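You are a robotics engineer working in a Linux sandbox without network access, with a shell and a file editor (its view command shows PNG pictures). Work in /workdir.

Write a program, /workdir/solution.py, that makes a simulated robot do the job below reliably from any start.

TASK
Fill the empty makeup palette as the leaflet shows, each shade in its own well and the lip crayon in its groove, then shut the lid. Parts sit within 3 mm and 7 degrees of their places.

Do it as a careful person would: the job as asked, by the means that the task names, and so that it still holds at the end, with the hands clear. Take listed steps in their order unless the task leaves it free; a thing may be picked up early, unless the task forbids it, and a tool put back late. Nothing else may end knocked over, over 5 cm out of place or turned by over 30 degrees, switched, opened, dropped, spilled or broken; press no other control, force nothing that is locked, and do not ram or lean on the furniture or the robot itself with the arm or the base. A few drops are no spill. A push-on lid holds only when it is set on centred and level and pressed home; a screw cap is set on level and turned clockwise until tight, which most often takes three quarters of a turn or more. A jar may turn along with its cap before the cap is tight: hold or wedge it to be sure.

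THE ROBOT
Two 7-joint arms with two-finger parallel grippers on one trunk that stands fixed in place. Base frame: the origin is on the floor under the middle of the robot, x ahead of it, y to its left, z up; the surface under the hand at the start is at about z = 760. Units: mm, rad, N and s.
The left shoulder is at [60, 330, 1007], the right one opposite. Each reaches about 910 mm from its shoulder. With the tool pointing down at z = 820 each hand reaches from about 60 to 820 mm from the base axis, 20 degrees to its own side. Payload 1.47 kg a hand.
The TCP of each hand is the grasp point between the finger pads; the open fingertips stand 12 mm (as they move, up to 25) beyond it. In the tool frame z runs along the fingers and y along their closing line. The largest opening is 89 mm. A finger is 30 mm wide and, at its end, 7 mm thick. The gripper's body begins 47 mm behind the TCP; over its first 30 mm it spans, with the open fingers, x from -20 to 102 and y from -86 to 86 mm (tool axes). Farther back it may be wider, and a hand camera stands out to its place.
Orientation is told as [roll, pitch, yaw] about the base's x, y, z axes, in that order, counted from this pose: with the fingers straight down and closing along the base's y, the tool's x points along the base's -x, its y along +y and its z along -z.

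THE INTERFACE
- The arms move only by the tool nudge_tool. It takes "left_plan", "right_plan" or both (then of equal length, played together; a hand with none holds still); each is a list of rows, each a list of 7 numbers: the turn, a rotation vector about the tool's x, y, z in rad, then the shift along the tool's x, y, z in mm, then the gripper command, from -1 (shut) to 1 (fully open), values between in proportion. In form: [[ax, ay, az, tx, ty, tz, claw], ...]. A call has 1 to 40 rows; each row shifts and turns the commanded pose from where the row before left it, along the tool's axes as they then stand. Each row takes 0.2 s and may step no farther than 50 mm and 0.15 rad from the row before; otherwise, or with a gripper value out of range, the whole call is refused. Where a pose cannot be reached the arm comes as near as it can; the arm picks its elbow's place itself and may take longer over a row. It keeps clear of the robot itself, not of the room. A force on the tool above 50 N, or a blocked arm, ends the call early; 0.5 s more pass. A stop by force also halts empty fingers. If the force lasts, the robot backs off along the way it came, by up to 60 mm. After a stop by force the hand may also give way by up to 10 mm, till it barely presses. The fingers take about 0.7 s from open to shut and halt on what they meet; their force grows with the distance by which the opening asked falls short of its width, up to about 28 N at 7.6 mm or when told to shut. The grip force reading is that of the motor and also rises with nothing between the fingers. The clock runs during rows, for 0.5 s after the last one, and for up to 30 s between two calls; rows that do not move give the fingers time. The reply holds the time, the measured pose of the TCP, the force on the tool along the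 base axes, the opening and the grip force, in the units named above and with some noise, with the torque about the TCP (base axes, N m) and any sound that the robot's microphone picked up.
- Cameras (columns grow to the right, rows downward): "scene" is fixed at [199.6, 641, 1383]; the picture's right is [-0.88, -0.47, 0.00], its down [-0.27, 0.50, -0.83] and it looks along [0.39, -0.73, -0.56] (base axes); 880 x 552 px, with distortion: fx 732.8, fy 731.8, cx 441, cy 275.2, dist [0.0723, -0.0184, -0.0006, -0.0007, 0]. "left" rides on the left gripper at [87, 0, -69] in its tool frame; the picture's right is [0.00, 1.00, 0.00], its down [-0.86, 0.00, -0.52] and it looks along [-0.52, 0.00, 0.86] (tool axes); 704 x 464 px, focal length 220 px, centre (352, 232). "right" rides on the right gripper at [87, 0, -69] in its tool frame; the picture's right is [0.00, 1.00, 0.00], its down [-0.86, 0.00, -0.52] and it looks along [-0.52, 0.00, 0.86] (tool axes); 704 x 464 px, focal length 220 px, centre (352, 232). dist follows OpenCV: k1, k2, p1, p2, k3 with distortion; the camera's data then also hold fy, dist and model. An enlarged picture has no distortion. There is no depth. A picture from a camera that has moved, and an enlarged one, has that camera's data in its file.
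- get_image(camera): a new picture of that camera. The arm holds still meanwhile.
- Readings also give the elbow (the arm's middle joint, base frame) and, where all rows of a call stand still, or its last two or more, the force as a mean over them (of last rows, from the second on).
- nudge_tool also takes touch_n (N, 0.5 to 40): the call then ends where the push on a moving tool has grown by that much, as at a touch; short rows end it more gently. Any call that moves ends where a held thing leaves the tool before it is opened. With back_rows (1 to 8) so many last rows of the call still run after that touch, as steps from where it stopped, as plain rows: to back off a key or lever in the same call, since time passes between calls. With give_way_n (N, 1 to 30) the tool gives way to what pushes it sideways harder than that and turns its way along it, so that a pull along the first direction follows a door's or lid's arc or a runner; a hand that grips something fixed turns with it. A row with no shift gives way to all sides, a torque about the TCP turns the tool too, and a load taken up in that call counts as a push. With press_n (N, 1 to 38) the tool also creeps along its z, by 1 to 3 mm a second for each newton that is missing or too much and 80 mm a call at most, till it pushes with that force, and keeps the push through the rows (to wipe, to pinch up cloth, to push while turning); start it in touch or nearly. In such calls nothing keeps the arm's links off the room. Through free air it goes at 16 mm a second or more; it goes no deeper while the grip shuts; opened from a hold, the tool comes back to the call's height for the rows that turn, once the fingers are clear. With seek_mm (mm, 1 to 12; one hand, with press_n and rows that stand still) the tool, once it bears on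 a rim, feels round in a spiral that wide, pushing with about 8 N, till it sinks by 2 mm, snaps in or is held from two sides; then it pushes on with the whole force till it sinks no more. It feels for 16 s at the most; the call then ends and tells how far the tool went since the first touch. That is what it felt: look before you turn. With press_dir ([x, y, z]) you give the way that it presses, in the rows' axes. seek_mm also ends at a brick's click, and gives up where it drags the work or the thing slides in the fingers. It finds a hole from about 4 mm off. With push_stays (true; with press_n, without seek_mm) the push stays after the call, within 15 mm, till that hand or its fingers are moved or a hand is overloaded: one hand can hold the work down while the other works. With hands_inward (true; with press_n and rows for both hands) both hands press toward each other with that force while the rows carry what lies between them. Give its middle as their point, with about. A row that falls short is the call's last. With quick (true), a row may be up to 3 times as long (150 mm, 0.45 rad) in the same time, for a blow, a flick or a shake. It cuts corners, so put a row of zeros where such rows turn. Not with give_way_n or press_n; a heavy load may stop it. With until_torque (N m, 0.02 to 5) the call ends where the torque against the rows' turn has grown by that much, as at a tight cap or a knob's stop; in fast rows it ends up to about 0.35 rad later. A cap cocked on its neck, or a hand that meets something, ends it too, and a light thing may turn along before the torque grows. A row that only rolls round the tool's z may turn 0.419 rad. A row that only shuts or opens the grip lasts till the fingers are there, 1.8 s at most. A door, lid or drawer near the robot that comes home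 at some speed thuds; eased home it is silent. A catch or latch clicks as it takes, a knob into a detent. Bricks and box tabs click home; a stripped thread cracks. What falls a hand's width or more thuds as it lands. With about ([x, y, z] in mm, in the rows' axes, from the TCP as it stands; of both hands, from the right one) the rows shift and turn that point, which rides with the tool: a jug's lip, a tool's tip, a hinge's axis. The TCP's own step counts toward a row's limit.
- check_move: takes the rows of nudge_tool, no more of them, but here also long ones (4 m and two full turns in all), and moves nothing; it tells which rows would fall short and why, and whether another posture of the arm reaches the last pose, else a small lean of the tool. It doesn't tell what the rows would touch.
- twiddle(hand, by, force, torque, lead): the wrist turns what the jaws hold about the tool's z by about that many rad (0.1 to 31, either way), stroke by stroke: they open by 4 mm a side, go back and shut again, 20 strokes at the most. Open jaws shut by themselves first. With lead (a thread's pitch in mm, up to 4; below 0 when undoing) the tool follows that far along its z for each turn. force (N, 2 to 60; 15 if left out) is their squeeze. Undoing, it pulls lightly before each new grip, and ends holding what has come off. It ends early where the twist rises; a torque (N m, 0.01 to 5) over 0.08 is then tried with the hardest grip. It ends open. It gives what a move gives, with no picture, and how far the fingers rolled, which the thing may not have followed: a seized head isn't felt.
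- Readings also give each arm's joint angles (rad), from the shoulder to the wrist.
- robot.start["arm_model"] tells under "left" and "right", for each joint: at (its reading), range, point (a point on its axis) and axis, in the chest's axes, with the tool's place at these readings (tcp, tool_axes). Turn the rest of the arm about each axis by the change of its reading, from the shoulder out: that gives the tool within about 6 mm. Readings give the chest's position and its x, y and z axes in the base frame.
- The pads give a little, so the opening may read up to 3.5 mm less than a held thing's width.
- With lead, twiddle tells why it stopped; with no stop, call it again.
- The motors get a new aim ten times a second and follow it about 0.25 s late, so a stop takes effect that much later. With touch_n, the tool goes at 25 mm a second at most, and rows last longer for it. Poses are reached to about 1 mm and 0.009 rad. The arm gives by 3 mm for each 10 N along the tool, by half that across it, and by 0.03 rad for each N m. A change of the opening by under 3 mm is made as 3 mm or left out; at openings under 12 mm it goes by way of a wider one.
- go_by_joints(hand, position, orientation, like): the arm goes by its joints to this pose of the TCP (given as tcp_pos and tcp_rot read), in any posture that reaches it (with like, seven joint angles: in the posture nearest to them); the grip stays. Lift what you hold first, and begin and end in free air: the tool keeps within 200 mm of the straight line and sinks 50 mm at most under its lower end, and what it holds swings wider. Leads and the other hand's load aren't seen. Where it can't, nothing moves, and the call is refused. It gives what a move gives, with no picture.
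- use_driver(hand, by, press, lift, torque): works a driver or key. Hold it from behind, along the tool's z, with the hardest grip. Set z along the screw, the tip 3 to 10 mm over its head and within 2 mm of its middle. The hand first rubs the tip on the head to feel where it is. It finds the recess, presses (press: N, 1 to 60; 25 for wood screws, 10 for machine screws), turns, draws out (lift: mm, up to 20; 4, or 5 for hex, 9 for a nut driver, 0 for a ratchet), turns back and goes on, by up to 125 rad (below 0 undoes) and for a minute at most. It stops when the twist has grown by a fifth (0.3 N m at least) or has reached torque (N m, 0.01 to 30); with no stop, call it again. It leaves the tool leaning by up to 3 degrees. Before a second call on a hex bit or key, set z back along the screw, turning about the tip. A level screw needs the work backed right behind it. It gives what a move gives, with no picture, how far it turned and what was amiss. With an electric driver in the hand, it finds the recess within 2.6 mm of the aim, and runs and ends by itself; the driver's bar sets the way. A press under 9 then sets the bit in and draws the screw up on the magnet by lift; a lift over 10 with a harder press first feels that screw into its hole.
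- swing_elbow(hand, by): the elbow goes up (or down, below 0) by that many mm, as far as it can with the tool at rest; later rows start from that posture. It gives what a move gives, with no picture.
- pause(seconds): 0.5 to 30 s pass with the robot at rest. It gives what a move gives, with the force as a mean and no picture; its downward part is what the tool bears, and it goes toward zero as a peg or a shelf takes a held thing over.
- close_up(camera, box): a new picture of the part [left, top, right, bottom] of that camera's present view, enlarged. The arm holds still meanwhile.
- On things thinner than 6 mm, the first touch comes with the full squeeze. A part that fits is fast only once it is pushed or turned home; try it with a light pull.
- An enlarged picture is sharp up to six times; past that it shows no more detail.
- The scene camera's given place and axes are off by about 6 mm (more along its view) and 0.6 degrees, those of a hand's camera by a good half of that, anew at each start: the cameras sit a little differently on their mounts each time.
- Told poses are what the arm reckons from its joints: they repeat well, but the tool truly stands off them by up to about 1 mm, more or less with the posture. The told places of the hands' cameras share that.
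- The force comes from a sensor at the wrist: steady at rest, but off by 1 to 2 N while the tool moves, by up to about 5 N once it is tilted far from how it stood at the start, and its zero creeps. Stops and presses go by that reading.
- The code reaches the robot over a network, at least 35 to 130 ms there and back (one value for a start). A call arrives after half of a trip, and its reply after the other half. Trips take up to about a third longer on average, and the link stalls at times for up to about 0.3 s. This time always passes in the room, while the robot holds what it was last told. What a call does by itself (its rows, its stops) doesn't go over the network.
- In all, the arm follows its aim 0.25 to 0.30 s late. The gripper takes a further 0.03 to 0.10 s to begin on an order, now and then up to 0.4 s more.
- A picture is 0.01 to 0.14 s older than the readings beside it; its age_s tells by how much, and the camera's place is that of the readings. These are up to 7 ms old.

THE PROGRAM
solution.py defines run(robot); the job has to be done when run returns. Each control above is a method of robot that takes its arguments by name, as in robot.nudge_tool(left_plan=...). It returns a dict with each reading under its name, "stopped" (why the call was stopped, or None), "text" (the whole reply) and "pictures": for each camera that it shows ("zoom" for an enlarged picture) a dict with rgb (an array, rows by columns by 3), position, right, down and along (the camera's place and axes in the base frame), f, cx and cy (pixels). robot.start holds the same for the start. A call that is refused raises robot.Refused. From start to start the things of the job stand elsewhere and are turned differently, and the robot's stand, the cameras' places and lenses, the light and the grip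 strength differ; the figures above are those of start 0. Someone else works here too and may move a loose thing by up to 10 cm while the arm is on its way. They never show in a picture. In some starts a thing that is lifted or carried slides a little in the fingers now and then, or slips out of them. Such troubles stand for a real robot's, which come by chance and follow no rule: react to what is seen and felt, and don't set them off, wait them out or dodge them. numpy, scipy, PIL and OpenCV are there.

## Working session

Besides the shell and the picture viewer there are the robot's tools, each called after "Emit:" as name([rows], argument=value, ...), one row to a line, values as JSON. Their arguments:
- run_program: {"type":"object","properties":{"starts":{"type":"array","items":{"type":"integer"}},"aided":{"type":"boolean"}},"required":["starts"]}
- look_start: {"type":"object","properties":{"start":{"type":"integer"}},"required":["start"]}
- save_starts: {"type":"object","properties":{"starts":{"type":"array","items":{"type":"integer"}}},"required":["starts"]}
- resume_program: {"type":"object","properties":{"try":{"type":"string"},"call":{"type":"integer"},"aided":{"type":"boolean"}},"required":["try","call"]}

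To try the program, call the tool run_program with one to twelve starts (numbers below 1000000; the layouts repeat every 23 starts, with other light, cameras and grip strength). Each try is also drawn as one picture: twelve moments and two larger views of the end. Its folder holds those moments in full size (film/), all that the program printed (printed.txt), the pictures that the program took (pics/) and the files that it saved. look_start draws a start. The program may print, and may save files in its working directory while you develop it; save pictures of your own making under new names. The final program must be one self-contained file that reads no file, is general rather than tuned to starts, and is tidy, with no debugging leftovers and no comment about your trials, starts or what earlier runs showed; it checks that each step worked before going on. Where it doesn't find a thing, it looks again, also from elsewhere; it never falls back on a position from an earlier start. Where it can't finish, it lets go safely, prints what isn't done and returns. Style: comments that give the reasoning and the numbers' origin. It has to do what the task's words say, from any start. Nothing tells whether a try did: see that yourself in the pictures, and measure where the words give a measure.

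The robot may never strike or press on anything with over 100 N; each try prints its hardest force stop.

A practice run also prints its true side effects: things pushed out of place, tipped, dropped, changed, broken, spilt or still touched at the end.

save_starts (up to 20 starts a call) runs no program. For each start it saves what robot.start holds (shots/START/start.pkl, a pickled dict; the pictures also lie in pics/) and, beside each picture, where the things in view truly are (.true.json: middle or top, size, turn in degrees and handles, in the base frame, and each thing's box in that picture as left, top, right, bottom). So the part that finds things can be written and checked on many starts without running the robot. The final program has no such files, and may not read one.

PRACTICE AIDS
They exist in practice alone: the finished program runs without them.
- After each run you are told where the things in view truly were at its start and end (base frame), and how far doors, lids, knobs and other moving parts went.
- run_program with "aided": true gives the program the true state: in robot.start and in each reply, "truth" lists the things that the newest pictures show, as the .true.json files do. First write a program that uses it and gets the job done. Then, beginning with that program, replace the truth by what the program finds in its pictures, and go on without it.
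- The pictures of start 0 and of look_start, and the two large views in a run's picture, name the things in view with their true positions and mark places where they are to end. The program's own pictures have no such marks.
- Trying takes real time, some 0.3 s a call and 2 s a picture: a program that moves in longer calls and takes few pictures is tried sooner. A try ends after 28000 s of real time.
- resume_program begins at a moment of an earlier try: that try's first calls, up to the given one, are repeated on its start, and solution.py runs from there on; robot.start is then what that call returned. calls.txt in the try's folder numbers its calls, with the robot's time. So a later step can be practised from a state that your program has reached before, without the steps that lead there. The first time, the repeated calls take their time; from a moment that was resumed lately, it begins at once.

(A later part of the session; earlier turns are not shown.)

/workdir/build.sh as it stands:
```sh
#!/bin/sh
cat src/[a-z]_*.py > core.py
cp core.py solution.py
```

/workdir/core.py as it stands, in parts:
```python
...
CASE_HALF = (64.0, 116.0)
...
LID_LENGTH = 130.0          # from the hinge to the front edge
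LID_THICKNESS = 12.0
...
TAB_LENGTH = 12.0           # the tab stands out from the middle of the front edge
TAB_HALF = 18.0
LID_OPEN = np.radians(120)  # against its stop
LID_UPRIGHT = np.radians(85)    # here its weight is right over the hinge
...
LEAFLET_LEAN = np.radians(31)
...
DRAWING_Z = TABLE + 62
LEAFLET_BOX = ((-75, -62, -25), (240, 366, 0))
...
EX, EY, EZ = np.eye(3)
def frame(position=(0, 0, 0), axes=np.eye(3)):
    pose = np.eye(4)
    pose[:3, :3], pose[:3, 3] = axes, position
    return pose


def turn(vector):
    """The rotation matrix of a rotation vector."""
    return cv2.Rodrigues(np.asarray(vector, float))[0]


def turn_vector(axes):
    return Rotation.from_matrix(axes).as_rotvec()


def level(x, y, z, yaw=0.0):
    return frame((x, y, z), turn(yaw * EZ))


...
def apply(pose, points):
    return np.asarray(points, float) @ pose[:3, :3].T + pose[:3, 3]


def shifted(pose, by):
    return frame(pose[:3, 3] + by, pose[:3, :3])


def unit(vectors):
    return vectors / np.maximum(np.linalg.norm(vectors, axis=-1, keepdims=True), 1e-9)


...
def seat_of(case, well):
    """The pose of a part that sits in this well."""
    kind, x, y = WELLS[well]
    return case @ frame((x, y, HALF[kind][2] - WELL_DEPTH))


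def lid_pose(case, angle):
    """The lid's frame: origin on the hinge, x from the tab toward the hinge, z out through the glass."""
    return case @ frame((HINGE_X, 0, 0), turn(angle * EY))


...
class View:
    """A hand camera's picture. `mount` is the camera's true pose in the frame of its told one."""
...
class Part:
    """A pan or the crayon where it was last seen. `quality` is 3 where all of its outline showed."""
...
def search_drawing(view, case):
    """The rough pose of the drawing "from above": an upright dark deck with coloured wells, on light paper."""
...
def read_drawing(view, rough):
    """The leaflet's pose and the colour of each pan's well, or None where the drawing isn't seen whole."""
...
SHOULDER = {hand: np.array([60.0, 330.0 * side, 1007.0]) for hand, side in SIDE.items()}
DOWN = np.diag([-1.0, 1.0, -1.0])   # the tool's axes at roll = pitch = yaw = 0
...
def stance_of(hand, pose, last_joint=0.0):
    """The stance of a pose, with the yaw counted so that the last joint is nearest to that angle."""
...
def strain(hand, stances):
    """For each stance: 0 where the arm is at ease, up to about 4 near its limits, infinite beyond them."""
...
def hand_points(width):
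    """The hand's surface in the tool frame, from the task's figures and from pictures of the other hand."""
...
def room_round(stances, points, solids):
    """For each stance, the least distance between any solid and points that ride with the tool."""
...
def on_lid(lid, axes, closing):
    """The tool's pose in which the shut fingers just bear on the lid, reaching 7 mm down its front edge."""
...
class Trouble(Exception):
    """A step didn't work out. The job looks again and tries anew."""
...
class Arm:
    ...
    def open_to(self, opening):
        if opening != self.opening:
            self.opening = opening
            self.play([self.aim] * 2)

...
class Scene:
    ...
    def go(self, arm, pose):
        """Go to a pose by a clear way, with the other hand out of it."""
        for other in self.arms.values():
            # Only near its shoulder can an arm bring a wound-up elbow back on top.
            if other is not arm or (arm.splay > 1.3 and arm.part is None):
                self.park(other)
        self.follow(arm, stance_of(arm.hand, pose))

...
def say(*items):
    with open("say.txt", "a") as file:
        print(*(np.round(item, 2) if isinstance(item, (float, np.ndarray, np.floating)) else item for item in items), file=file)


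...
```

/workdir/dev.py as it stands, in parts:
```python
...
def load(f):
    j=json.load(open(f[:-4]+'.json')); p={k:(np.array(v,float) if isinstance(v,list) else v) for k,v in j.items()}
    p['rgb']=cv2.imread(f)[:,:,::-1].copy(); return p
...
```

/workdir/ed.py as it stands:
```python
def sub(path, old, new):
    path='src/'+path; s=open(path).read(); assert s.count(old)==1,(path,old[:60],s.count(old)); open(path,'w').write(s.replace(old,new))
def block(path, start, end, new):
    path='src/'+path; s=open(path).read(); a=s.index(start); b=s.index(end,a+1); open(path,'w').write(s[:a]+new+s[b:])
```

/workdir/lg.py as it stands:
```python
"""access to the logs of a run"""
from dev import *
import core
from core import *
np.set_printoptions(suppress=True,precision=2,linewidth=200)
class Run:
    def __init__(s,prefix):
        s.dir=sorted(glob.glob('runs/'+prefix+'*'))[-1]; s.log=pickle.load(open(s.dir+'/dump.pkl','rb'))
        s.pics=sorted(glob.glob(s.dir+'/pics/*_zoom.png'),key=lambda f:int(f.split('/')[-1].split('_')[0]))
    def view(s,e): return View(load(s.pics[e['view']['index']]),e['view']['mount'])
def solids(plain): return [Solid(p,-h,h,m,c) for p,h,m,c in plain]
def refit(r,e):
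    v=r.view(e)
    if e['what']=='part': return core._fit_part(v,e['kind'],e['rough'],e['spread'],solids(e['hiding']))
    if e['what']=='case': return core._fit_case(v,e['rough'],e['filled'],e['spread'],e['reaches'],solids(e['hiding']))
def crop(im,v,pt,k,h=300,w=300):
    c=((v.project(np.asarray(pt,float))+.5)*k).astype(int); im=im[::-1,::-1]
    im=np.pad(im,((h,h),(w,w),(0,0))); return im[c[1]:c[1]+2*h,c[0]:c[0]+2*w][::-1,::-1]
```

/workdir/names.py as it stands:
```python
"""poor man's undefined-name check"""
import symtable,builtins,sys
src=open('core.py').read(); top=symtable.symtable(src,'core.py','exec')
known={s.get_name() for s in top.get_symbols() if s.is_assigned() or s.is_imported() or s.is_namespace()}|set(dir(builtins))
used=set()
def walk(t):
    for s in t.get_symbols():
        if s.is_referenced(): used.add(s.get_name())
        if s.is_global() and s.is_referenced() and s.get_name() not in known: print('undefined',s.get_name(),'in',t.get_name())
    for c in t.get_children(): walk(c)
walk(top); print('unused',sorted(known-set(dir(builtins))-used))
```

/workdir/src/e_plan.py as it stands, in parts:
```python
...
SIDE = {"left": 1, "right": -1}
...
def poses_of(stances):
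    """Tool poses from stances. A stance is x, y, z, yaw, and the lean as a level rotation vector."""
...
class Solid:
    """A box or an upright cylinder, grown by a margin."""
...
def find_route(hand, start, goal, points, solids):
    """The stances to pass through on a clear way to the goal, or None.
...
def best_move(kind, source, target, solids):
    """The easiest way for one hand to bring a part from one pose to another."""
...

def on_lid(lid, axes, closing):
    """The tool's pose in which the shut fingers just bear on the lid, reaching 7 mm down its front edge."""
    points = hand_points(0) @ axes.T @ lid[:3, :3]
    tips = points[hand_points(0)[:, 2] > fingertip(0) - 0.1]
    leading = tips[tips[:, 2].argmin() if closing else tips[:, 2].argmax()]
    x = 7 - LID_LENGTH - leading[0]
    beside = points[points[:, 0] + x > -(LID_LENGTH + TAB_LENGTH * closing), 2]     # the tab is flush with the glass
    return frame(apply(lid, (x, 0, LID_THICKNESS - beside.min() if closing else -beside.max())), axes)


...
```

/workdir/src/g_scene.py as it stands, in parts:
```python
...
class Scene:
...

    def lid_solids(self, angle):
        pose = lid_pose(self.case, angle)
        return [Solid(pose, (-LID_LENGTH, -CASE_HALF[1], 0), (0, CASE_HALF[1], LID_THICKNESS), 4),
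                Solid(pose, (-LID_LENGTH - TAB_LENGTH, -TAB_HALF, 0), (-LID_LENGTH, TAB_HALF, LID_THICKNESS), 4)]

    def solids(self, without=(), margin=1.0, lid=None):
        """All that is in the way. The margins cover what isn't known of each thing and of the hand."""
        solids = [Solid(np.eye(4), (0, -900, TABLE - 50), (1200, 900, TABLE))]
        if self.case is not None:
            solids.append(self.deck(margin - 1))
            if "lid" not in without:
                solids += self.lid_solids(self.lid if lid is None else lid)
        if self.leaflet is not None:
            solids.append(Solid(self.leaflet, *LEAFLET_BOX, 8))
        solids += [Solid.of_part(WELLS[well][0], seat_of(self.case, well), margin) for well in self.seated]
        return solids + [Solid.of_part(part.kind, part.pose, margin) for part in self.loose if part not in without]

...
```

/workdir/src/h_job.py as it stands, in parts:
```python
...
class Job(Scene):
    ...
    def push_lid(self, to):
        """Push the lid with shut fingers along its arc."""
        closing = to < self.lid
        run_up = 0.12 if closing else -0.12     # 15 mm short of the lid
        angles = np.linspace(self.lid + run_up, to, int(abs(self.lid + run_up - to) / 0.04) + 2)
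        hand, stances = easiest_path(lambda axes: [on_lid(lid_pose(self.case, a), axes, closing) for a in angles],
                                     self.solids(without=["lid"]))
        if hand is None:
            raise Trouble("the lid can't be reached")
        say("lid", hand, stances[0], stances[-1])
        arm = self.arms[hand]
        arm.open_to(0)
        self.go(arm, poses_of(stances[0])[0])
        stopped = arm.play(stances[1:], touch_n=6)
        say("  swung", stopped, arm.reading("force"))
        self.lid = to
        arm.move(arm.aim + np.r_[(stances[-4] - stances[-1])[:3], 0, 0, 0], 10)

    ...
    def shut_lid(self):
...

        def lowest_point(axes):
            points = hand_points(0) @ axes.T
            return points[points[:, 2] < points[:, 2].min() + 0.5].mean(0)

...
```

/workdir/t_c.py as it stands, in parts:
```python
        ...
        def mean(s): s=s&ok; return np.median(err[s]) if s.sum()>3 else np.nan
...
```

```bash
cd /workdir && grep "TROUBLE\|no case\|hidden\|not there" runs/024_start0/say.txt | cut -c1-80 | uniq -c; grep "  seat" runs/024_start0/say.txt | cut -c1-70 | tail -24; cat > t_i.py <<'EOF'
from lg import *
sc=Scene.__new__(Scene); sc.case=level(637,-20,780,0); sc.lid=LID_OPEN; sc.loose=[]; sc.seated={w:None for w in range(11)}
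sc.leaflet=frame((637+175,-20,DRAWING_Z),turn((LEAFLET_LEAN-np.pi/2)*EY))
angles=np.linspace(LID_OPEN+.12,.3,48)
for lean in (0,.24,.44,.6,.75):
  for hand in ['right']:
    for yaw in (0,np.pi/2,np.pi):
        place=on_lid(lid_pose(sc.case,angles[0]),DOWN,True)[:3,3]
        sideways=np.cross(unit((place-SHOULDER[hand])*(1,1,0)),EZ); ax=turn(lean*sideways)@turn(yaw*EZ)@DOWN
        st=np.array([stance_of(hand,on_lid(lid_pose(sc.case,a),ax,True)) for a in angles])
        S=sc.solids(without=['lid'])
        print(lean,round(yaw,1),st[0,:3],strain(hand,st).max(),[round(float(room_round(st,hand_points(0),[s]).min()),1) for s in S[1:3]])
EOF
python3 t_i.py; grep -n "leaflet" runs/024_start0/say.txt | head -2
```

```text
      1   not there
      4 TROUBLE the lid can't be reached
  seat 0 [ 0.39 -0.15  0.03] [ 0.01 -0.03  0.15] 3.0
  seat 1 [-1.1  -0.35 -0.02] [-0.03 -0.02  0.03] 3.0
  seat 2 [ 0.46 -0.28 -0.1 ] [-0.01  0.04 -0.18] 3.0
  seat 3 [ 0.63 -0.04 -0.04] [-0.02  0.02 -0.63] 2.97
  seat 4 [ 0.27 -0.9   0.03] [ 0.03 -0.04  0.29] 2.97
  seat 5 [ 0.11 -0.61  0.01] [-0.01 -0.01 -0.17] 3.0
  seat 6 [ 0.54 -1.03 -0.03] [ 0.03  0.02 -0.4 ] 2.97
  seat 7 [-0.21 -0.77 -0.01] [ 0.01  0.01 -0.2 ] 3.0
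  seat 8 [-0.5  -0.15 -0.07] [-0.   -0.02  0.  ] 2.91
  seat 9 [ 0.2  -0.32 -0.02] [ 0.01 -0.01  0.  ] 3.0
  seat 10 [ 0.16 -0.85  0.25] [-0.01  0.    0.07] 3.0
  seat 0 [ 0.53 -0.63 -0.08] [ 0.03  0.02 -0.  ] 3.0
  seat 1 [-1.33  0.14 -0.19] [-0.04 -0.08 -0.01] 3.0
  seat 2 [ 0.83  0.09 -0.09] [-0.01  0.05 -0.06] 3.0
  seat 3 [ 0.45  0.24 -0.15] [-0.04  0.06 -0.16] 2.84
  seat 4 [ 0.44 -0.98 -0.05] [ 0.05 -0.03  0.06] 3.0
  seat 5 [ 0.08 -1.21 -0.08] [ 0.02 -0.04 -0.16] 3.0
  seat 6 [ 0.83 -1.16 -0.06] [ 0.05  0.03 -0.18] 2.97
  seat 7 [ 0.14 -1.09 -0.07] [ 0.05 -0.    0.33] 3.0
  seat 8 [-0.34 -0.14 -0.13] [ 0.02 -0.05  0.  ] 2.97
  seat 9 [ 0.39  0.05 -0.1 ] [-0.01  0.04  0.  ] 3.0
  seat 10 [ 0.24 -0.99  0.26] [-0.01  0.    0.13] 3.0
0 0 [906.35 -20.   817.11] inf [8.0, -19.5]
0 1.6 [806.76 -20.   885.44] inf [8.0, 4.3]
0 3.1 [811.74 -20.   888.08] inf [8.0, -20.4]
0.24 0 [921.55 -20.   803.59] inf [8.0, -20.5]
0.24 1.6 [862.82 -20.   838.9 ] inf [8.0, -20.5]
0.24 3.1 [814.45 -20.   883.93] inf [8.0, -13.3]
0.44 0 [915.25 -20.   805.2 ] inf [8.0, -20.5]
0.44 1.6 [887.27 -20.   815.9 ] inf [8.0, -20.5]
0.44 3.1 [882.44 -20.   829.81] inf [8.0, -20.1]
0.6 0 [913.74 -20.   803.04] inf [8.0, -20.5]
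0.6 1.6 [928.27 -20.   780.94] inf [8.0, -20.5]
0.6 3.1 [907.38 -20.   807.81] inf [8.0, -20.5]
0.75 0 [950.91 -20.   771.51] inf [8.0, -20.5]
0.75 1.6 [960.3  -20.   752.71] inf [8.0, -20.5]
0.75 3.1 [950.91 -20.   771.51] inf [8.0, -20.5]
```

```bash
cd /workdir && python3 - <<'EOF'
from ed import *
s=open('src/e_plan.py').read(); a=s.index('def on_lid(')
open('src/e_plan.py','w').write(s[:a]+'''def tips_of(axes, depth):
    """The lowest `depth` mm of the shut fingers, from the TCP and along the base's axes."""
    points = hand_points(0) @ axes.T
    return points[points[:, 2] < points[:, 2].min() + depth]


def on_lid(lid, across, axes, closing):
    """The tool's pose in which the shut fingers just bear on the lid, reaching 10 mm below its front edge."""
    length = LID_LENGTH + TAB_LENGTH * (closing and across == 0)    # the tab is flush with the glass
    edge = apply(lid, (-length, across, LID_THICKNESS * closing))
    normal = lid[:3, 2] if closing else -lid[:3, 2]
    tips = tips_of(axes, 10.1)
    anchor = np.r_[tips[:, :2].mean(0), tips[:, 2].min() + 10]
    away = normal * (1, 1, 0)
    return frame(edge - anchor - away * ((tips - anchor) @ normal).min() / (away @ normal), axes)


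def easiest_path(path_for, solids):
    """(cost, hand, stances) of the easiest path of shut fingers, which path_for(tool axes) gives as poses."""
    best = (np.inf, None, None)
    place = path_for(DOWN)[0][:3, 3]
    for lean, hand, yaw in itertools.product((0, 0.12, 0.24, 0.36, 0.48, 0.6, 0.72), SIDE, np.arange(8) * np.pi / 4):
        sideways = np.cross(unit((place - SHOULDER[hand]) * (1, 1, 0)), EZ)
        stances = np.array([stance_of(hand, pose) for pose in path_for(turn(lean * sideways) @ turn(yaw * EZ) @ DOWN)])
        cost = strain(hand, stances).max() + (lean / 0.25) ** 2 + abs(np.sin(2 * yaw)) + abs(stances[0, 3]) / 4
        if cost < best[0] and np.ptp(stances[:, 3]) < 1 and room_round(stances, hand_points(0), solids).min() > 0:
            best = (cost, hand, stances)
    return best


def lid_path(case, start, end, solids):
    """The same for pushing the lid from one angle to another: in its middle, or near a corner if that is far easier."""
    closing = end < start
    start += 0.11 if closing else -0.11     # 15 mm short of the lid
    lids = [lid_pose(case, angle) for angle in np.linspace(start, end, int(abs(end - start) / 0.04) + 2)]
    paths = [(easiest_path(lambda axes: [on_lid(lid, across, axes, closing) for lid in lids], solids), extra)
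             for across, extra in ((0, 0), (-85, 3), (85, 3))]
    return min(paths, key=lambda path: path[0][0] + path[1])[0]
''')
block('h_job.py','''        closing = to < self.lid
''','''        if hand is None:
            raise Trouble("the lid can't be reached")
        say("lid"''','''        _, hand, stances = lid_path(self.case, self.lid, to, self.solids(without=["lid"]))
''')
block('h_job.py','''
        def lowest_point(axes):''','''        if hand is None:
            raise Trouble("the lid can't be reached")
        arm = self.arms[hand]
        arm.open_to(0)
        self.go(arm, poses_of(stances[0])[0])

''','''        _, hand, stances = easiest_path(
            lambda axes: [frame(spot + z * EZ - tips_of(axes, 0.5).mean(0), axes) for z in (50, -3)],
            self.solids(without=["lid"]))
''')
EOF
./build.sh; python3 names.py; cat > t_i.py <<'EOF'
from lg import *
import time
sc=Scene.__new__(Scene); sc.loose=[]; sc.seated={w:None for w in range(11)}
for x,y,a in ((637,-20,0),(637,30,0),(637,80,0),(650,0,5),(537,-70,0),(714,-75,182),(712,0,178)):
    sc.case=level(x,y,780,np.radians(a)); lx=x+175 if abs(a)<90 else 855
    sc.leaflet=frame((lx-10,y,DRAWING_Z),turn((LEAFLET_LEAN-np.pi/2)*EY))
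    for s,e in ((LID_OPEN,.3),(LID_UPRIGHT,LID_OPEN)):
        sc.lid=s; t=time.time(); c,h,st=lid_path(sc.case,s,e,sc.solids(without=['lid']))
        if h is None: print(x,y,a,'NONE'); continue
        R=find_route(h,np.r_[400,440*SIDE[h],1020,0,0,0.],st[0],hand_points(0),sc.solids(margin=4))
        print(x,y,a,round(c,1),h,st[0],st[-1,:3],'room',room_round(st[:1],hand_points(0),sc.solids(margin=4)),R and len(R),round(time.time()-t,1))
EOF
python3 t_i.py
```

```text
unused []
637 -20 0 4.9 right [805.02 -23.15 906.7    0.     0.18  -0.44] [606.58 -23.15 852.79] room [2.94] 2 1.2
637 -20 0 2.1 right [655.09 -22.67 926.17   0.     0.16  -0.32] [745.34 -22.67 911.27] room [8.] 1 0.5
637 30 0 4.6 left [804.96  33.04 906.7    0.    -0.18  -0.45] [606.53  33.04 852.79] room [2.92] 2 1.2
637 30 0 2.0 left [657.68  31.83 925.08   0.    -0.11  -0.21] [745.65  31.83 910.19] room [8.] 1 0.5
637 80 0 3.7 left [804.62  82.45 906.66   0.    -0.15  -0.46] [606.27  82.45 852.76] room [2.81] 3 1.2
637 80 0 0.9 left [657.53  81.5  925.08   0.    -0.09  -0.22] [745.64  81.5  910.19] room [8.] 2 0.5
650 0 5 6.0 left [814.86  18.61 906.95   0.    -0.23  -0.56] [616.     1.21 853.05] room [1.2] 2 1.2
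650 0 5 2.3 left [667.62   4.47 926.16   0.    -0.17  -0.32] [757.47  12.33 911.26] room [8.] 1 0.5
537 -70 0 0.6 right [707.85 -70.29 902.88  -1.57   0.04  -0.11] [507.44 -70.29 848.98] room [7.02] 2 1.3
537 -70 0 0.0 right [561.52 -70.   921.74  -0.     0.    -0.  ] [646.73 -70.   906.84] room [8.] 1 0.5
714 -75 182 0.9 right [535.35 -83.09 904.93   0.     0.11  -0.21] [748.78 -75.64 851.03] room [8.] 1 1.2
714 -75 182 0.2 right [688.14 -76.44 923.6    0.     0.04  -0.11] [601.75 -79.45 908.7 ] room [7.96] 3 0.6
712 0 178 2.1 left [530.68   9.75 905.94   0.    -0.2   -0.3 ] [753.07   1.98 852.03] room [8.] 1 1.2
712 0 178 0.7 left [686.21   1.71 923.6    0.    -0.06  -0.11] [599.88   4.73 908.7 ] room [8.] 2 0.5
```

Emit:
run_program(starts=[3,7,8,9])

```text
start 3: the program ran to its end; ended at 876 s after 567 calls; force stops 0; side effects: none; picture: runs/025_start3/film.png
truly, at the start (base frame, mm): refill case middle [637.0, 30.0, 773.0], turned -90.0 degrees; eyeshadow refill middle [457.0, -83.0, 771.0], turned 58.0 degrees; eyeshadow refill middle [461.0, 209.0, 772.0], turned -117.0 degrees; eyeshadow refill middle [587.0, -259.0, 770.0], turned 38.0 degrees; eyeshadow refill middle [641.0, 218.0, 773.0], turned -1.0 degrees; eyeshadow refill middle [484.0, -132.0, 773.0], turned -89.0 degrees; eyeshadow refill middle [502.0, 271.0, 773.0], turned -82.0 degrees; eyeshadow refill middle [680.0, 278.0, 773.0], turned -112.0 degrees; eyeshadow refill middle [521.0, -211.0, 773.0], turned -138.0 degrees; blush refill middle [531.0, 174.0, 773.0], turned 167.0 degrees; blush refill middle [715.0, -134.0, 773.0], turned 7.0 degrees; lip crayon middle [475.0, 94.0, 773.0], turned -93.0 degrees; project board middle [602.0, 30.0, 765.0],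 turned -90.0 degrees; bangle middle [640.0, 452.0, 765.0], turned -68.0 degrees
truly, at the end (base frame, mm): refill case middle [637.0, 29.0, 773.0], turned -90.0 degrees; eyeshadow refill middle [672.0, 118.0, 781.0], turned 0.0 degrees; eyeshadow refill middle [672.0, 76.0, 781.0], turned -180.0 degrees; eyeshadow refill middle [672.0, 34.0, 781.0], turned 90.0 degrees; eyeshadow refill middle [673.0, -9.0, 781.0], turned -90.0 degrees; eyeshadow refill middle [626.0, 117.0, 781.0], turned -90.0 degrees; eyeshadow refill middle [626.0, 75.0, 781.0], turned -90.0 degrees; eyeshadow refill middle [626.0, 34.0, 781.0], turned -90.0 degrees; eyeshadow refill middle [626.0, -9.0, 781.0], turned -180.0 degrees; blush refill middle [672.0, -56.0, 781.0], turned 167.0 degrees; blush refill middle [627.0, -56.0, 781.0], turned 98.0 degrees; lip crayon middle [591.0, 55.0, 781.0], turned -90.0 degrees; bangle middle [640.0, 452.0, 765.0], turned -68.0 degrees; swatch card middle [765.0, -410.0, 760.0], turned -84.0 degrees
truly, parts that move: refill case lid turns from 0 (shut) to 120 (open) degrees: 120 at the start, 120 to 120 on the way, 120 at the end; mirror light knob turns from 0 (shut) to 120 (open) degrees: 0 at the start, 0 to 0 on the way, 0 at the end; mirror head turns from 0 (shut) to 180 (open) degrees: 0 at the start, 0 to 0 on the way, 0 at the end; palette lid turns from 0 (shut) to 135 (open) degrees: -0 at the start, -0 to -0 on the way, -0 at the end
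Not done: the lid isn't shut (the last trouble: the lid can't be reached).

start 7: the program ran to its end; ended at 663 s after 444 calls; force stops 0; side effects: none; picture: runs/025_start7/film.png
truly, at the start (base frame, mm): refill case middle [537.0, 30.0, 773.0], turned -90.0 degrees; eyeshadow refill middle [353.0, -133.0, 770.0], turned -87.0 degrees; eyeshadow refill middle [392.0, 116.0, 773.0], turned 144.0 degrees; eyeshadow refill middle [468.0, -204.0, 773.0], turned 99.0 degrees; eyeshadow refill middle [507.0, 307.0, 771.0], turned -101.0 degrees; eyeshadow refill middle [372.0, -191.0, 773.0], turned -148.0 degrees; eyeshadow refill middle [372.0, 239.0, 773.0], turned 73.0 degrees; eyeshadow refill middle [423.0, 287.0, 773.0], turned -79.0 degrees; eyeshadow refill middle [439.0, -40.0, 773.0], turned 168.0 degrees; blush refill middle [435.0, 175.0, 773.0], turned 142.0 degrees; blush refill middle [593.0, -197.0, 773.0], turned -176.0 degrees; lip crayon middle [397.0, 30.0, 773.0], turned -90.0 degrees; project board middle [502.0, 30.0, 765.0], turned -90.0 degrees; refill case lid middle [646.0, 30.0, 833.0], turned to 120.0 degrees (shut 0.0, open 120.0); bangle middle [524.0, 427.0, 765.0], turned -128.0 degrees; palette leaflet middle [750.0, 105.0, 893.0], turned -90.0 degrees
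truly, at the end (base frame, mm): refill case middle [537.0, 30.0, 773.0], turned -90.0 degrees; eyeshadow refill middle [572.0, 117.0, 781.0], turned -90.0 degrees; eyeshadow refill middle [572.0, 76.0, 781.0], turned -180.0 degrees; eyeshadow refill middle [572.0, 34.0, 781.0], turned 90.0 degrees; eyeshadow refill middle [572.0, -8.0, 781.0], turned -180.0 degrees; eyeshadow refill middle [526.0, 117.0, 781.0], turned -180.0 degrees; eyeshadow refill middle [526.0, 75.0, 781.0], turned 90.0 degrees; eyeshadow refill middle [527.0, 34.0, 781.0], turned -90.0 degrees; eyeshadow refill middle [527.0, -9.0, 781.0], turned 180.0 degrees; blush refill middle [573.0, -56.0, 781.0], turned 142.0 degrees; blush refill middle [526.0, -55.0, 781.0], turned -175.0 degrees; lip crayon middle [491.0, 54.0, 781.0], turned -90.0 degrees; bangle middle [524.0, 427.0, 765.0], turned -128.0 degrees; swatch card middle [665.0, -410.0, 760.0], turned -84.0 degrees; brush washing bowl middle [702.0, 405.0, 788.0], turned -5.0 degrees; palette lid middle [695.0, -515.0, 771.0], turned to -0.0 degrees (shut 0.0, open 135.0)
truly, parts that move: refill case lid turns from 0 (shut) to 120 (open) degrees: 120 at the start, 120 to 120 on the way, 120 at the end; palette lid turns from 0 (shut) to 135 (open) degrees: -0 at the start, -0 to -0 on the way, -0 at the end; mirror light knob turns from 0 (shut) to 120 (open) degrees: 0 at the start, 0 to 0 on the way, 0 at the end
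Not done: the lid isn't shut (the last trouble: the lid can't be reached).

start 8: the program ran to its end; ended at 585 s after 378 calls; force stops 0; side effects: none; picture: runs/025_start8/film.png
truly, at the start (base frame, mm): refill case middle [637.0, -120.0, 773.0], turned -90.0 degrees; eyeshadow refill middle [557.0, -289.0, 773.0], turned -125.0 degrees; eyeshadow refill middle [640.0, 169.0, 770.0], turned 51.0 degrees; eyeshadow refill middle [509.0, -349.0, 773.0], turned 89.0 degrees; eyeshadow refill middle [476.0, 104.0, 773.0], turned -163.0 degrees; eyeshadow refill middle [499.0, -400.0, 771.0], turned 49.0 degrees; eyeshadow refill middle [541.0, -160.0, 773.0], turned -171.0 degrees; eyeshadow refill middle [549.0, 171.0, 767.0], turned 158.0 degrees; eyeshadow refill middle [492.0, -212.0, 773.0], turned 98.0 degrees; blush refill middle [692.0, 115.0, 773.0], turned -90.0 degrees; blush refill middle [615.0, -356.0, 773.0], turned 71.0 degrees; lip crayon middle [487.0, -21.0, 773.0], turned 44.0 degrees; project board middle [602.0, -120.0, 765.0], turned -90.0 degrees; bangle middle [651.0, 330.0, 765.0], turned -69.0 degrees; refill case lid middle [746.0, -120.0, 833.0], turned to 120.0 degrees (shut 0.0, open 120.0); palette leaflet middle [850.0, -45.0, 893.0], turned -90.0 degrees
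truly, at the end (base frame, mm): refill case middle [639.0, -120.0, 773.0], turned -90.0 degrees; eyeshadow refill middle [675.0, -32.0, 781.0], turned -90.0 degrees; eyeshadow refill middle [675.0, -74.0, 781.0], turned 0.0 degrees; eyeshadow refill middle [674.0, -116.0, 781.0], turned 179.0 degrees; eyeshadow refill middle [674.0, -158.0, 781.0], turned 180.0 degrees; eyeshadow refill middle [629.0, -32.0, 781.0], turned 90.0 degrees; eyeshadow refill middle [628.0, -74.0, 781.0], turned 180.0 degrees; eyeshadow refill middle [629.0, -115.0, 781.0], turned 180.0 degrees; eyeshadow refill middle [628.0, -158.0, 781.0], turned 90.0 degrees; blush refill middle [674.0, -205.0, 781.0], turned -121.0 degrees; blush refill middle [628.0, -204.0, 781.0], turned 70.0 degrees; lip crayon middle [593.0, -94.0, 781.0], turned 90.0 degrees; bangle middle [651.0, 330.0, 765.0], turned -69.0 degrees
truly, parts that move: refill case lid turns from 0 (shut) to 120 (open) degrees: 120 at the start, 120 to 120 on the way, 120 at the end; mirror light knob turns from 0 (shut) to 120 (open) degrees: 0 at the start, 0 to 0 on the way, 0 at the end; mirror head turns from 0 (shut) to 180 (open) degrees: 0 at the start, 0 to 0 on the way, 0 at the end; silver hair clip arm turns from 0 (shut) to 24 (open) degrees: -0 at the start, -0 to -0 on the way, -0 at the end
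Not done: the lid isn't shut (the last trouble: the lid can't be reached).

start 9: the program ran to its end; ended at 925 s after 587 calls; force stops 0; side effects: none; picture: runs/025_start9/film.png
truly, at the start (base frame, mm): refill case middle [637.0, 80.0, 773.0], turned -90.0 degrees; eyeshadow refill middle [548.0, -205.0, 770.0], turned 48.0 degrees; eyeshadow refill middle [494.0, 318.0, 773.0], turned -99.0 degrees; eyeshadow refill middle [584.0, -95.0, 773.0], turned -29.0 degrees; eyeshadow refill middle [518.0, 171.0, 773.0], turned -65.0 degrees; eyeshadow refill middle [620.0, 232.0, 773.0], turned 18.0 degrees; eyeshadow refill middle [719.0, 323.0, 773.0], turned -162.0 degrees; eyeshadow refill middle [464.0, 62.0, 772.0], turned 104.0 degrees; eyeshadow refill middle [694.0, -180.0, 773.0], turned 31.0 degrees; blush refill middle [462.0, 243.0, 772.0], turned 42.0 degrees; blush refill middle [462.0, -101.0, 772.0], turned 144.0 degrees; lip crayon middle [524.0, 43.0, 773.0], turned 77.0 degrees; project board middle [602.0, 80.0, 765.0], turned -90.0 degrees; refill case lid middle [746.0, 80.0, 833.0], turned to 120.0 degrees (shut 0.0, open 120.0)
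truly, at the end (base frame, mm): refill case middle [637.0, 80.0, 773.0], turned -90.0 degrees; eyeshadow refill middle [672.0, 168.0, 781.0], turned 90.0 degrees; eyeshadow refill middle [671.0, 126.0, 781.0], turned -180.0 degrees; eyeshadow refill middle [671.0, 84.0, 781.0], turned -90.0 degrees; eyeshadow refill middle [671.0, 43.0, 781.0], turned -90.0 degrees; eyeshadow refill middle [626.0, 169.0, 781.0], turned 0.0 degrees; eyeshadow refill middle [719.0, 323.0, 773.0], turned -162.0 degrees; eyeshadow refill middle [625.0, 84.0, 781.0], turned 90.0 degrees; eyeshadow refill middle [625.0, 43.0, 781.0], turned 0.0 degrees; blush refill middle [671.0, -5.0, 781.0], turned -154.0 degrees; blush refill middle [625.0, -5.0, 781.0], turned 146.0 degrees; lip crayon middle [591.0, 106.0, 781.0], turned 90.0 degrees; bangle middle [688.0, 516.0, 765.0], turned -69.0 degrees
truly, parts that move: refill case lid turns from 0 (shut) to 120 (open) degrees: 120 at the start, 120 to 120 on the way, 120 at the end; mirror light knob turns from 0 (shut) to 120 (open) degrees: 0 at the start, 0 to 0 on the way, 0 at the end; mirror head turns from 0 (shut) to 180 (open) degrees: 0 at the start, 0 to 0 on the way, 0 at the end
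Not done: wells [5] aren't filled, and the lid is left open (the last trouble: its part can't be reached).
```

```bash
cd /workdir && cat >> lg.py <<'EOF'
def scene_of(r,filled=range(11)):
    """a Scene with the run's case and leaflet"""
    sc=Scene.__new__(Scene); sc.loose=[]; sc.seated={w:None for w in filled}; sc.lid=LID_OPEN
    e=[e for e in r.log if e['what']=='lid'][0]; sc.case=e['case']; k=e['view']['index']
    mounts={x['view']['hand']:x['view']['mount'] for x in r.log if x['view']}
    a,b=(View(load(r.pics[i]),mounts['right']) for i in (k-2,k-1))
    sc.leaflet=read_drawing(b,search_drawing(a,sc.case))[0]
    return sc
EOF
cat > t_j.py <<'EOF'
from lg import *
for n in ('025_start7','025_start3','025_start8'):
    sc=scene_of(Run(n)); print(sc.case[:3,3],sc.leaflet[:3,3],np.degrees(turn_vector(sc.leaflet[:3,:3])))
    c,h,st=lid_path(sc.case,LID_OPEN,.3,sc.solids(without=['lid'])); print(c,h)
    spot = apply(sc.case, (-CASE_HALF[0] + 8, 0, LID_THICKNESS))
    print(easiest_path(lambda axes: [frame(spot + z * EZ - tips_of(axes, 0.5).mean(0), axes) for z in (50, -3)],sc.solids(without=["lid"]))[:2])
EOF
python3 t_j.py; tail -12 runs/025_start7/say.txt | cut -c1-100; grep -A8 "^well 5" runs/025_start9/say.txt | head -12 | cut -c1-100
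```

```text
[536.71  30.05 780.  ] [684.37 -46.46 821.66] [  0.9  -58.79   0.26]
inf None
(np.float64(0.2304), 'left')
[637.36  30.34 780.  ] [785.88 -45.78 821.94] [  0.56 -58.6    0.22]
inf None
(np.float64(0.2304), 'left')
[ 636.8  -120.82  780.  ] [ 783.54 -196.79  823.47] [  1.7  -58.33   0.52]
inf None
(np.float64(0.2304), 'left')
  seat 8 [ 1.14  0.72 -0.15] [-0.03  0.07  0.  ] 3.0
   case [-0.14 -0.78  0.66] [-0.31  0.1   0.35]
  seat 9 [-0.19  0.51 -0.13] [ 0.03 -0.04  0.  ] 3.0
   case [-0.16 -0.29  0.3 ] [-0.09  0.29  0.05]
  seat 10 [-0.61 -1.02  0.13] [ 0.01  0.   -0.14] 3.0
TROUBLE the lid can't be reached
  lid seen 121.0 0.86
TROUBLE the lid can't be reached
  lid seen 120.75 0.86
TROUBLE the lid can't be reached
  lid seen 120.5 0.84
TROUBLE the lid can't be reached
well 5 [719.33 322.78 772.93] [ 0.03 -0.06] False 252.7 209.0
TROUBLE its part can't be reached
  lid seen 121.75 0.85
well 5 [718.94 323.1  772.5 ] [ 0.03 -0.06] False 278.4 275.6
TROUBLE its part can't be reached
  lid seen 121.5 0.85
well 5 [719.36 322.83 772.36] [ 0.03 -0.06] False 303.4 300.6
TROUBLE its part can't be reached
  lid seen 122.0 0.83
well 5 [718.95 322.9  772.9 ] [ 0.03 -0.06] False 328.5 325.7
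  direct 8.04 left 36.0
  by spot 7.88 left [506.97 160.16 773.  ]
```

```bash
cd /workdir && python3 - <<'EOF'
from ed import *
sub('g_scene.py','Solid(self.leaflet, *LEAFLET_BOX, 8)','Solid(self.leaflet, *LEAFLET_BOX, margin + 3)')
s=open('src/e_plan.py').read(); a=s.index('def lid_path(')
open('src/e_plan.py','w').write(s[:a]+'''def lid_path(case, start, end, solids):
    """The same for pushing the lid from one angle to another: in its middle, or near a corner if that is far easier."""
    closing = end < start
    lids = [lid_pose(case, angle) for angle in np.linspace(start, end, int(abs(end - start) / 0.04) + 2)]

    def path_for(across, axes):
        poses = [on_lid(lid, across, axes, closing) for lid in lids]
        # The run-up is short, as there are only 45 mm between the open lid and the leaflet.
        return [shifted(poses[0], (8 if closing else -12) * case[:3, 0]), *poses]

    paths = {across: easiest_path(functools.partial(path_for, across), solids) for across in (0, -85, 85)}
    return paths[min(paths, key=lambda across: paths[across][0] + abs(across) / 30)]
''')
EOF
./build.sh; cat > t_j.py <<'EOF'
from lg import *
for n in ('025_start7','025_start3','025_start8','025_start9','024_start0','023_start1'):
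    sc=scene_of(Run(n))
    c,h,st=lid_path(sc.case,LID_OPEN,.3,sc.solids(without=['lid']))
    if h is None: print(n,'NONE'); continue
    R=find_route(h,np.r_[400,440*SIDE[h],1020,0,0,0.],st[0],hand_points(0),sc.solids(margin=4))
    print(n,round(c,1),h,st[0],'room',[round(float(room_round(st[:1],hand_points(0),[s])[0]+s.margin),1) for s in sc.solids()[2:5]],R and len(R))
    if '9' in n:
        p=Part('square',level(719,323,773,np.radians(18)),(1,1,1),3); sc.loose=[p]; sc.seated={w:None for w in range(5)}
        m=best_move('square',p.pose,seat_of(sc.case,5),sc.solids(without=[p])); print(m.cost,m.hand,m.opening)
EOF
python3 t_j.py; grep -A14 "direct 8.04" runs/025_start9/say.txt | cut -c1-120; for s in 3 7 8 9; do grep "TROUBLE\|no case\|hidden\|not there" runs/025_start$s/say.txt | cut -c1-70 | sort | uniq -c; echo; done
```

```text
025_start7 1.1 left [703.34  30.48 912.6    1.57  -0.05  -0.11] room [12.0, 7.9, 8.8] 2
025_start3 4.4 left [801.    33.69 916.34   0.    -0.18  -0.45] room [12.0, 7.6, 6.0] 2
025_start8 2.9 right [ 799.28 -121.92  913.52   -1.57    0.1    -0.35] room [12.0, 7.4, 7.8] 2
025_start9 4.0 left [800.26  80.52 913.75   1.57  -0.11  -0.34] room [12.0, 7.6, 7.7] 2
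2.3942377783125504 left 42.0
024_start0 4.7 right [800.73 -23.87 916.34   0.     0.18  -0.44] room [12.0, 7.6, 4.7] 2
023_start1 0.9 right [537.78 -55.29 914.56   0.     0.12  -0.21] room [12.0, 7.1, 12.0] 1
  direct 8.04 left 36.0
  by spot 7.88 left [506.97 160.16 773.  ]
  take left [719.26 323.17 772.8 ] change [-0.16  0.38 -0.09] [0.08 1.44 0.33] 3.0
well 5 [719.26 323.17 772.8 ] [ 0.03 -0.06] False 340.9 325.7
TROUBLE its part can't be reached
  lid seen 122.5 0.81
well 5 [718.9  322.51 773.14] [ 0.03 -0.06] False 361.4 358.6
  direct 3.96 left 42.0
  take left [719.11 323.21 772.67] change [-0.6   0.42 -0.47] [-0.14  0.99  0.39] 3.0
well 5 [719.11 323.21 772.67] [ 0.03 -0.06] False 363.2 358.6
TROUBLE its part can't be reached
  lid seen 122.25 0.75
well 5 [718.95 322.97 772.23] [ 0.03 -0.06] False 384.8 382.0
TROUBLE its part can't be reached
  lid seen 121.0 0.87
      4 TROUBLE the lid can't be reached

      1 TROUBLE the left arm was stopped in row 4 (left hand): the held thing 
      4 TROUBLE the lid can't be reached

      4 TROUBLE the lid can't be reached

      1   hidden
     11 TROUBLE its part can't be reached
```

```bash
cd /workdir && python3 - <<'EOF'
from ed import *
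block('g_scene.py','    def lid_solids(','    def solids(','''    def lid_solids(self, angle, margin):
        pose = lid_pose(self.case, angle)
        return [Solid(pose, (-LID_LENGTH, -CASE_HALF[1], 0), (0, CASE_HALF[1], LID_THICKNESS), margin),
                Solid(pose, (-LID_LENGTH - TAB_LENGTH, -TAB_HALF, 0), (-LID_LENGTH, TAB_HALF, LID_THICKNESS), margin)]

''')
sub('g_scene.py','self.lid_solids(self.lid if lid is None else lid)','self.lid_solids(self.lid if lid is None else lid, margin + 3)')
EOF
./build.sh; python3 names.py; python3 t_j.py | cut -c1-150 | head -3
cat > st.sh <<'EOF'
#!/bin/sh
# summary of the say logs of a run
for d in runs/$1*; do echo "== $d stirs $(grep -c stir $d/say.txt) seats $(grep -c '  seat' $d/say.txt) spots $(grep -c '  down' $d/say.txt) $(grep '  touch\|  press' $d/say.txt | awk '{printf "%s ", ($1=="press") ? "p"$2 : $2}')"; grep "TROUBLE\|no case\|hidden\|not there\|wrong\|short\|thud" $d/say.txt | cut -c1-90 | sort | uniq -c; done
EOF
chmod +x st.sh
```

```text
unused []
025_start7 1.1 left [703.34  30.48 912.6    1.57  -0.05  -0.11] room [12.0, 7.9, 8.8] 2
025_start3 4.4 left [801.    33.69 916.34   0.    -0.18  -0.45] room [12.0, 7.6, 6.0] 2
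025_start8 2.9 right [ 799.28 -121.92  913.52   -1.57    0.1    -0.35] room [12.0, 7.4, 7.8] 2
```

Emit:
run_program(starts=[9])

```text
start 9: the program ran to its end; ended at 686 s after 459 calls; force stops 0; side effects: none; picture: runs/026_start9/film.png
truly, at the start (base frame, mm): refill case middle [637.0, 80.0, 773.0], turned -90.0 degrees; eyeshadow refill middle [548.0, -205.0, 770.0], turned 48.0 degrees; eyeshadow refill middle [494.0, 318.0, 773.0], turned -99.0 degrees; eyeshadow refill middle [584.0, -95.0, 773.0], turned -29.0 degrees; eyeshadow refill middle [518.0, 171.0, 773.0], turned -65.0 degrees; eyeshadow refill middle [620.0, 232.0, 773.0], turned 18.0 degrees; eyeshadow refill middle [719.0, 323.0, 773.0], turned -162.0 degrees; eyeshadow refill middle [464.0, 62.0, 772.0], turned 104.0 degrees; eyeshadow refill middle [694.0, -180.0, 773.0], turned 31.0 degrees; blush refill middle [462.0, 243.0, 772.0], turned 42.0 degrees; blush refill middle [462.0, -101.0, 772.0], turned 144.0 degrees; lip crayon middle [524.0, 43.0, 773.0], turned 77.0 degrees; project board middle [602.0, 80.0, 765.0], turned -90.0 degrees; refill case lid middle [746.0, 80.0, 833.0], turned to 120.0 degrees (shut 0.0, open 120.0)
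truly, at the end (base frame, mm): refill case middle [637.0, 80.0, 773.0], turned -90.0 degrees; eyeshadow refill middle [673.0, 168.0, 781.0], turned 90.0 degrees; eyeshadow refill middle [672.0, 126.0, 781.0], turned 180.0 degrees; eyeshadow refill middle [672.0, 83.0, 781.0], turned -90.0 degrees; eyeshadow refill middle [672.0, 41.0, 781.0], turned -90.0 degrees; eyeshadow refill middle [626.0, 168.0, 781.0], turned 0.0 degrees; eyeshadow refill middle [627.0, 126.0, 781.0], turned -180.0 degrees; eyeshadow refill middle [626.0, 84.0, 781.0], turned 90.0 degrees; eyeshadow refill middle [626.0, 41.0, 781.0], turned -1.0 degrees; blush refill middle [672.0, -6.0, 781.0], turned -124.0 degrees; blush refill middle [626.0, -5.0, 781.0], turned 146.0 degrees; lip crayon middle [592.0, 106.0, 781.0], turned 90.0 degrees; bangle middle [688.0, 516.0, 765.0], turned -69.0 degrees
truly, parts that move: refill case lid turns from 0 (shut) to 120 (open) degrees: 120 at the start, -0 to 120 on the way, -0 at the end; mirror light knob turns from 0 (shut) to 120 (open) degrees: 0 at the start, 0 to 0 on the way, 0 at the end; mirror head turns from 0 (shut) to 180 (open) degrees: 0 at the start, 0 to 0 on the way, 0 at the end
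```

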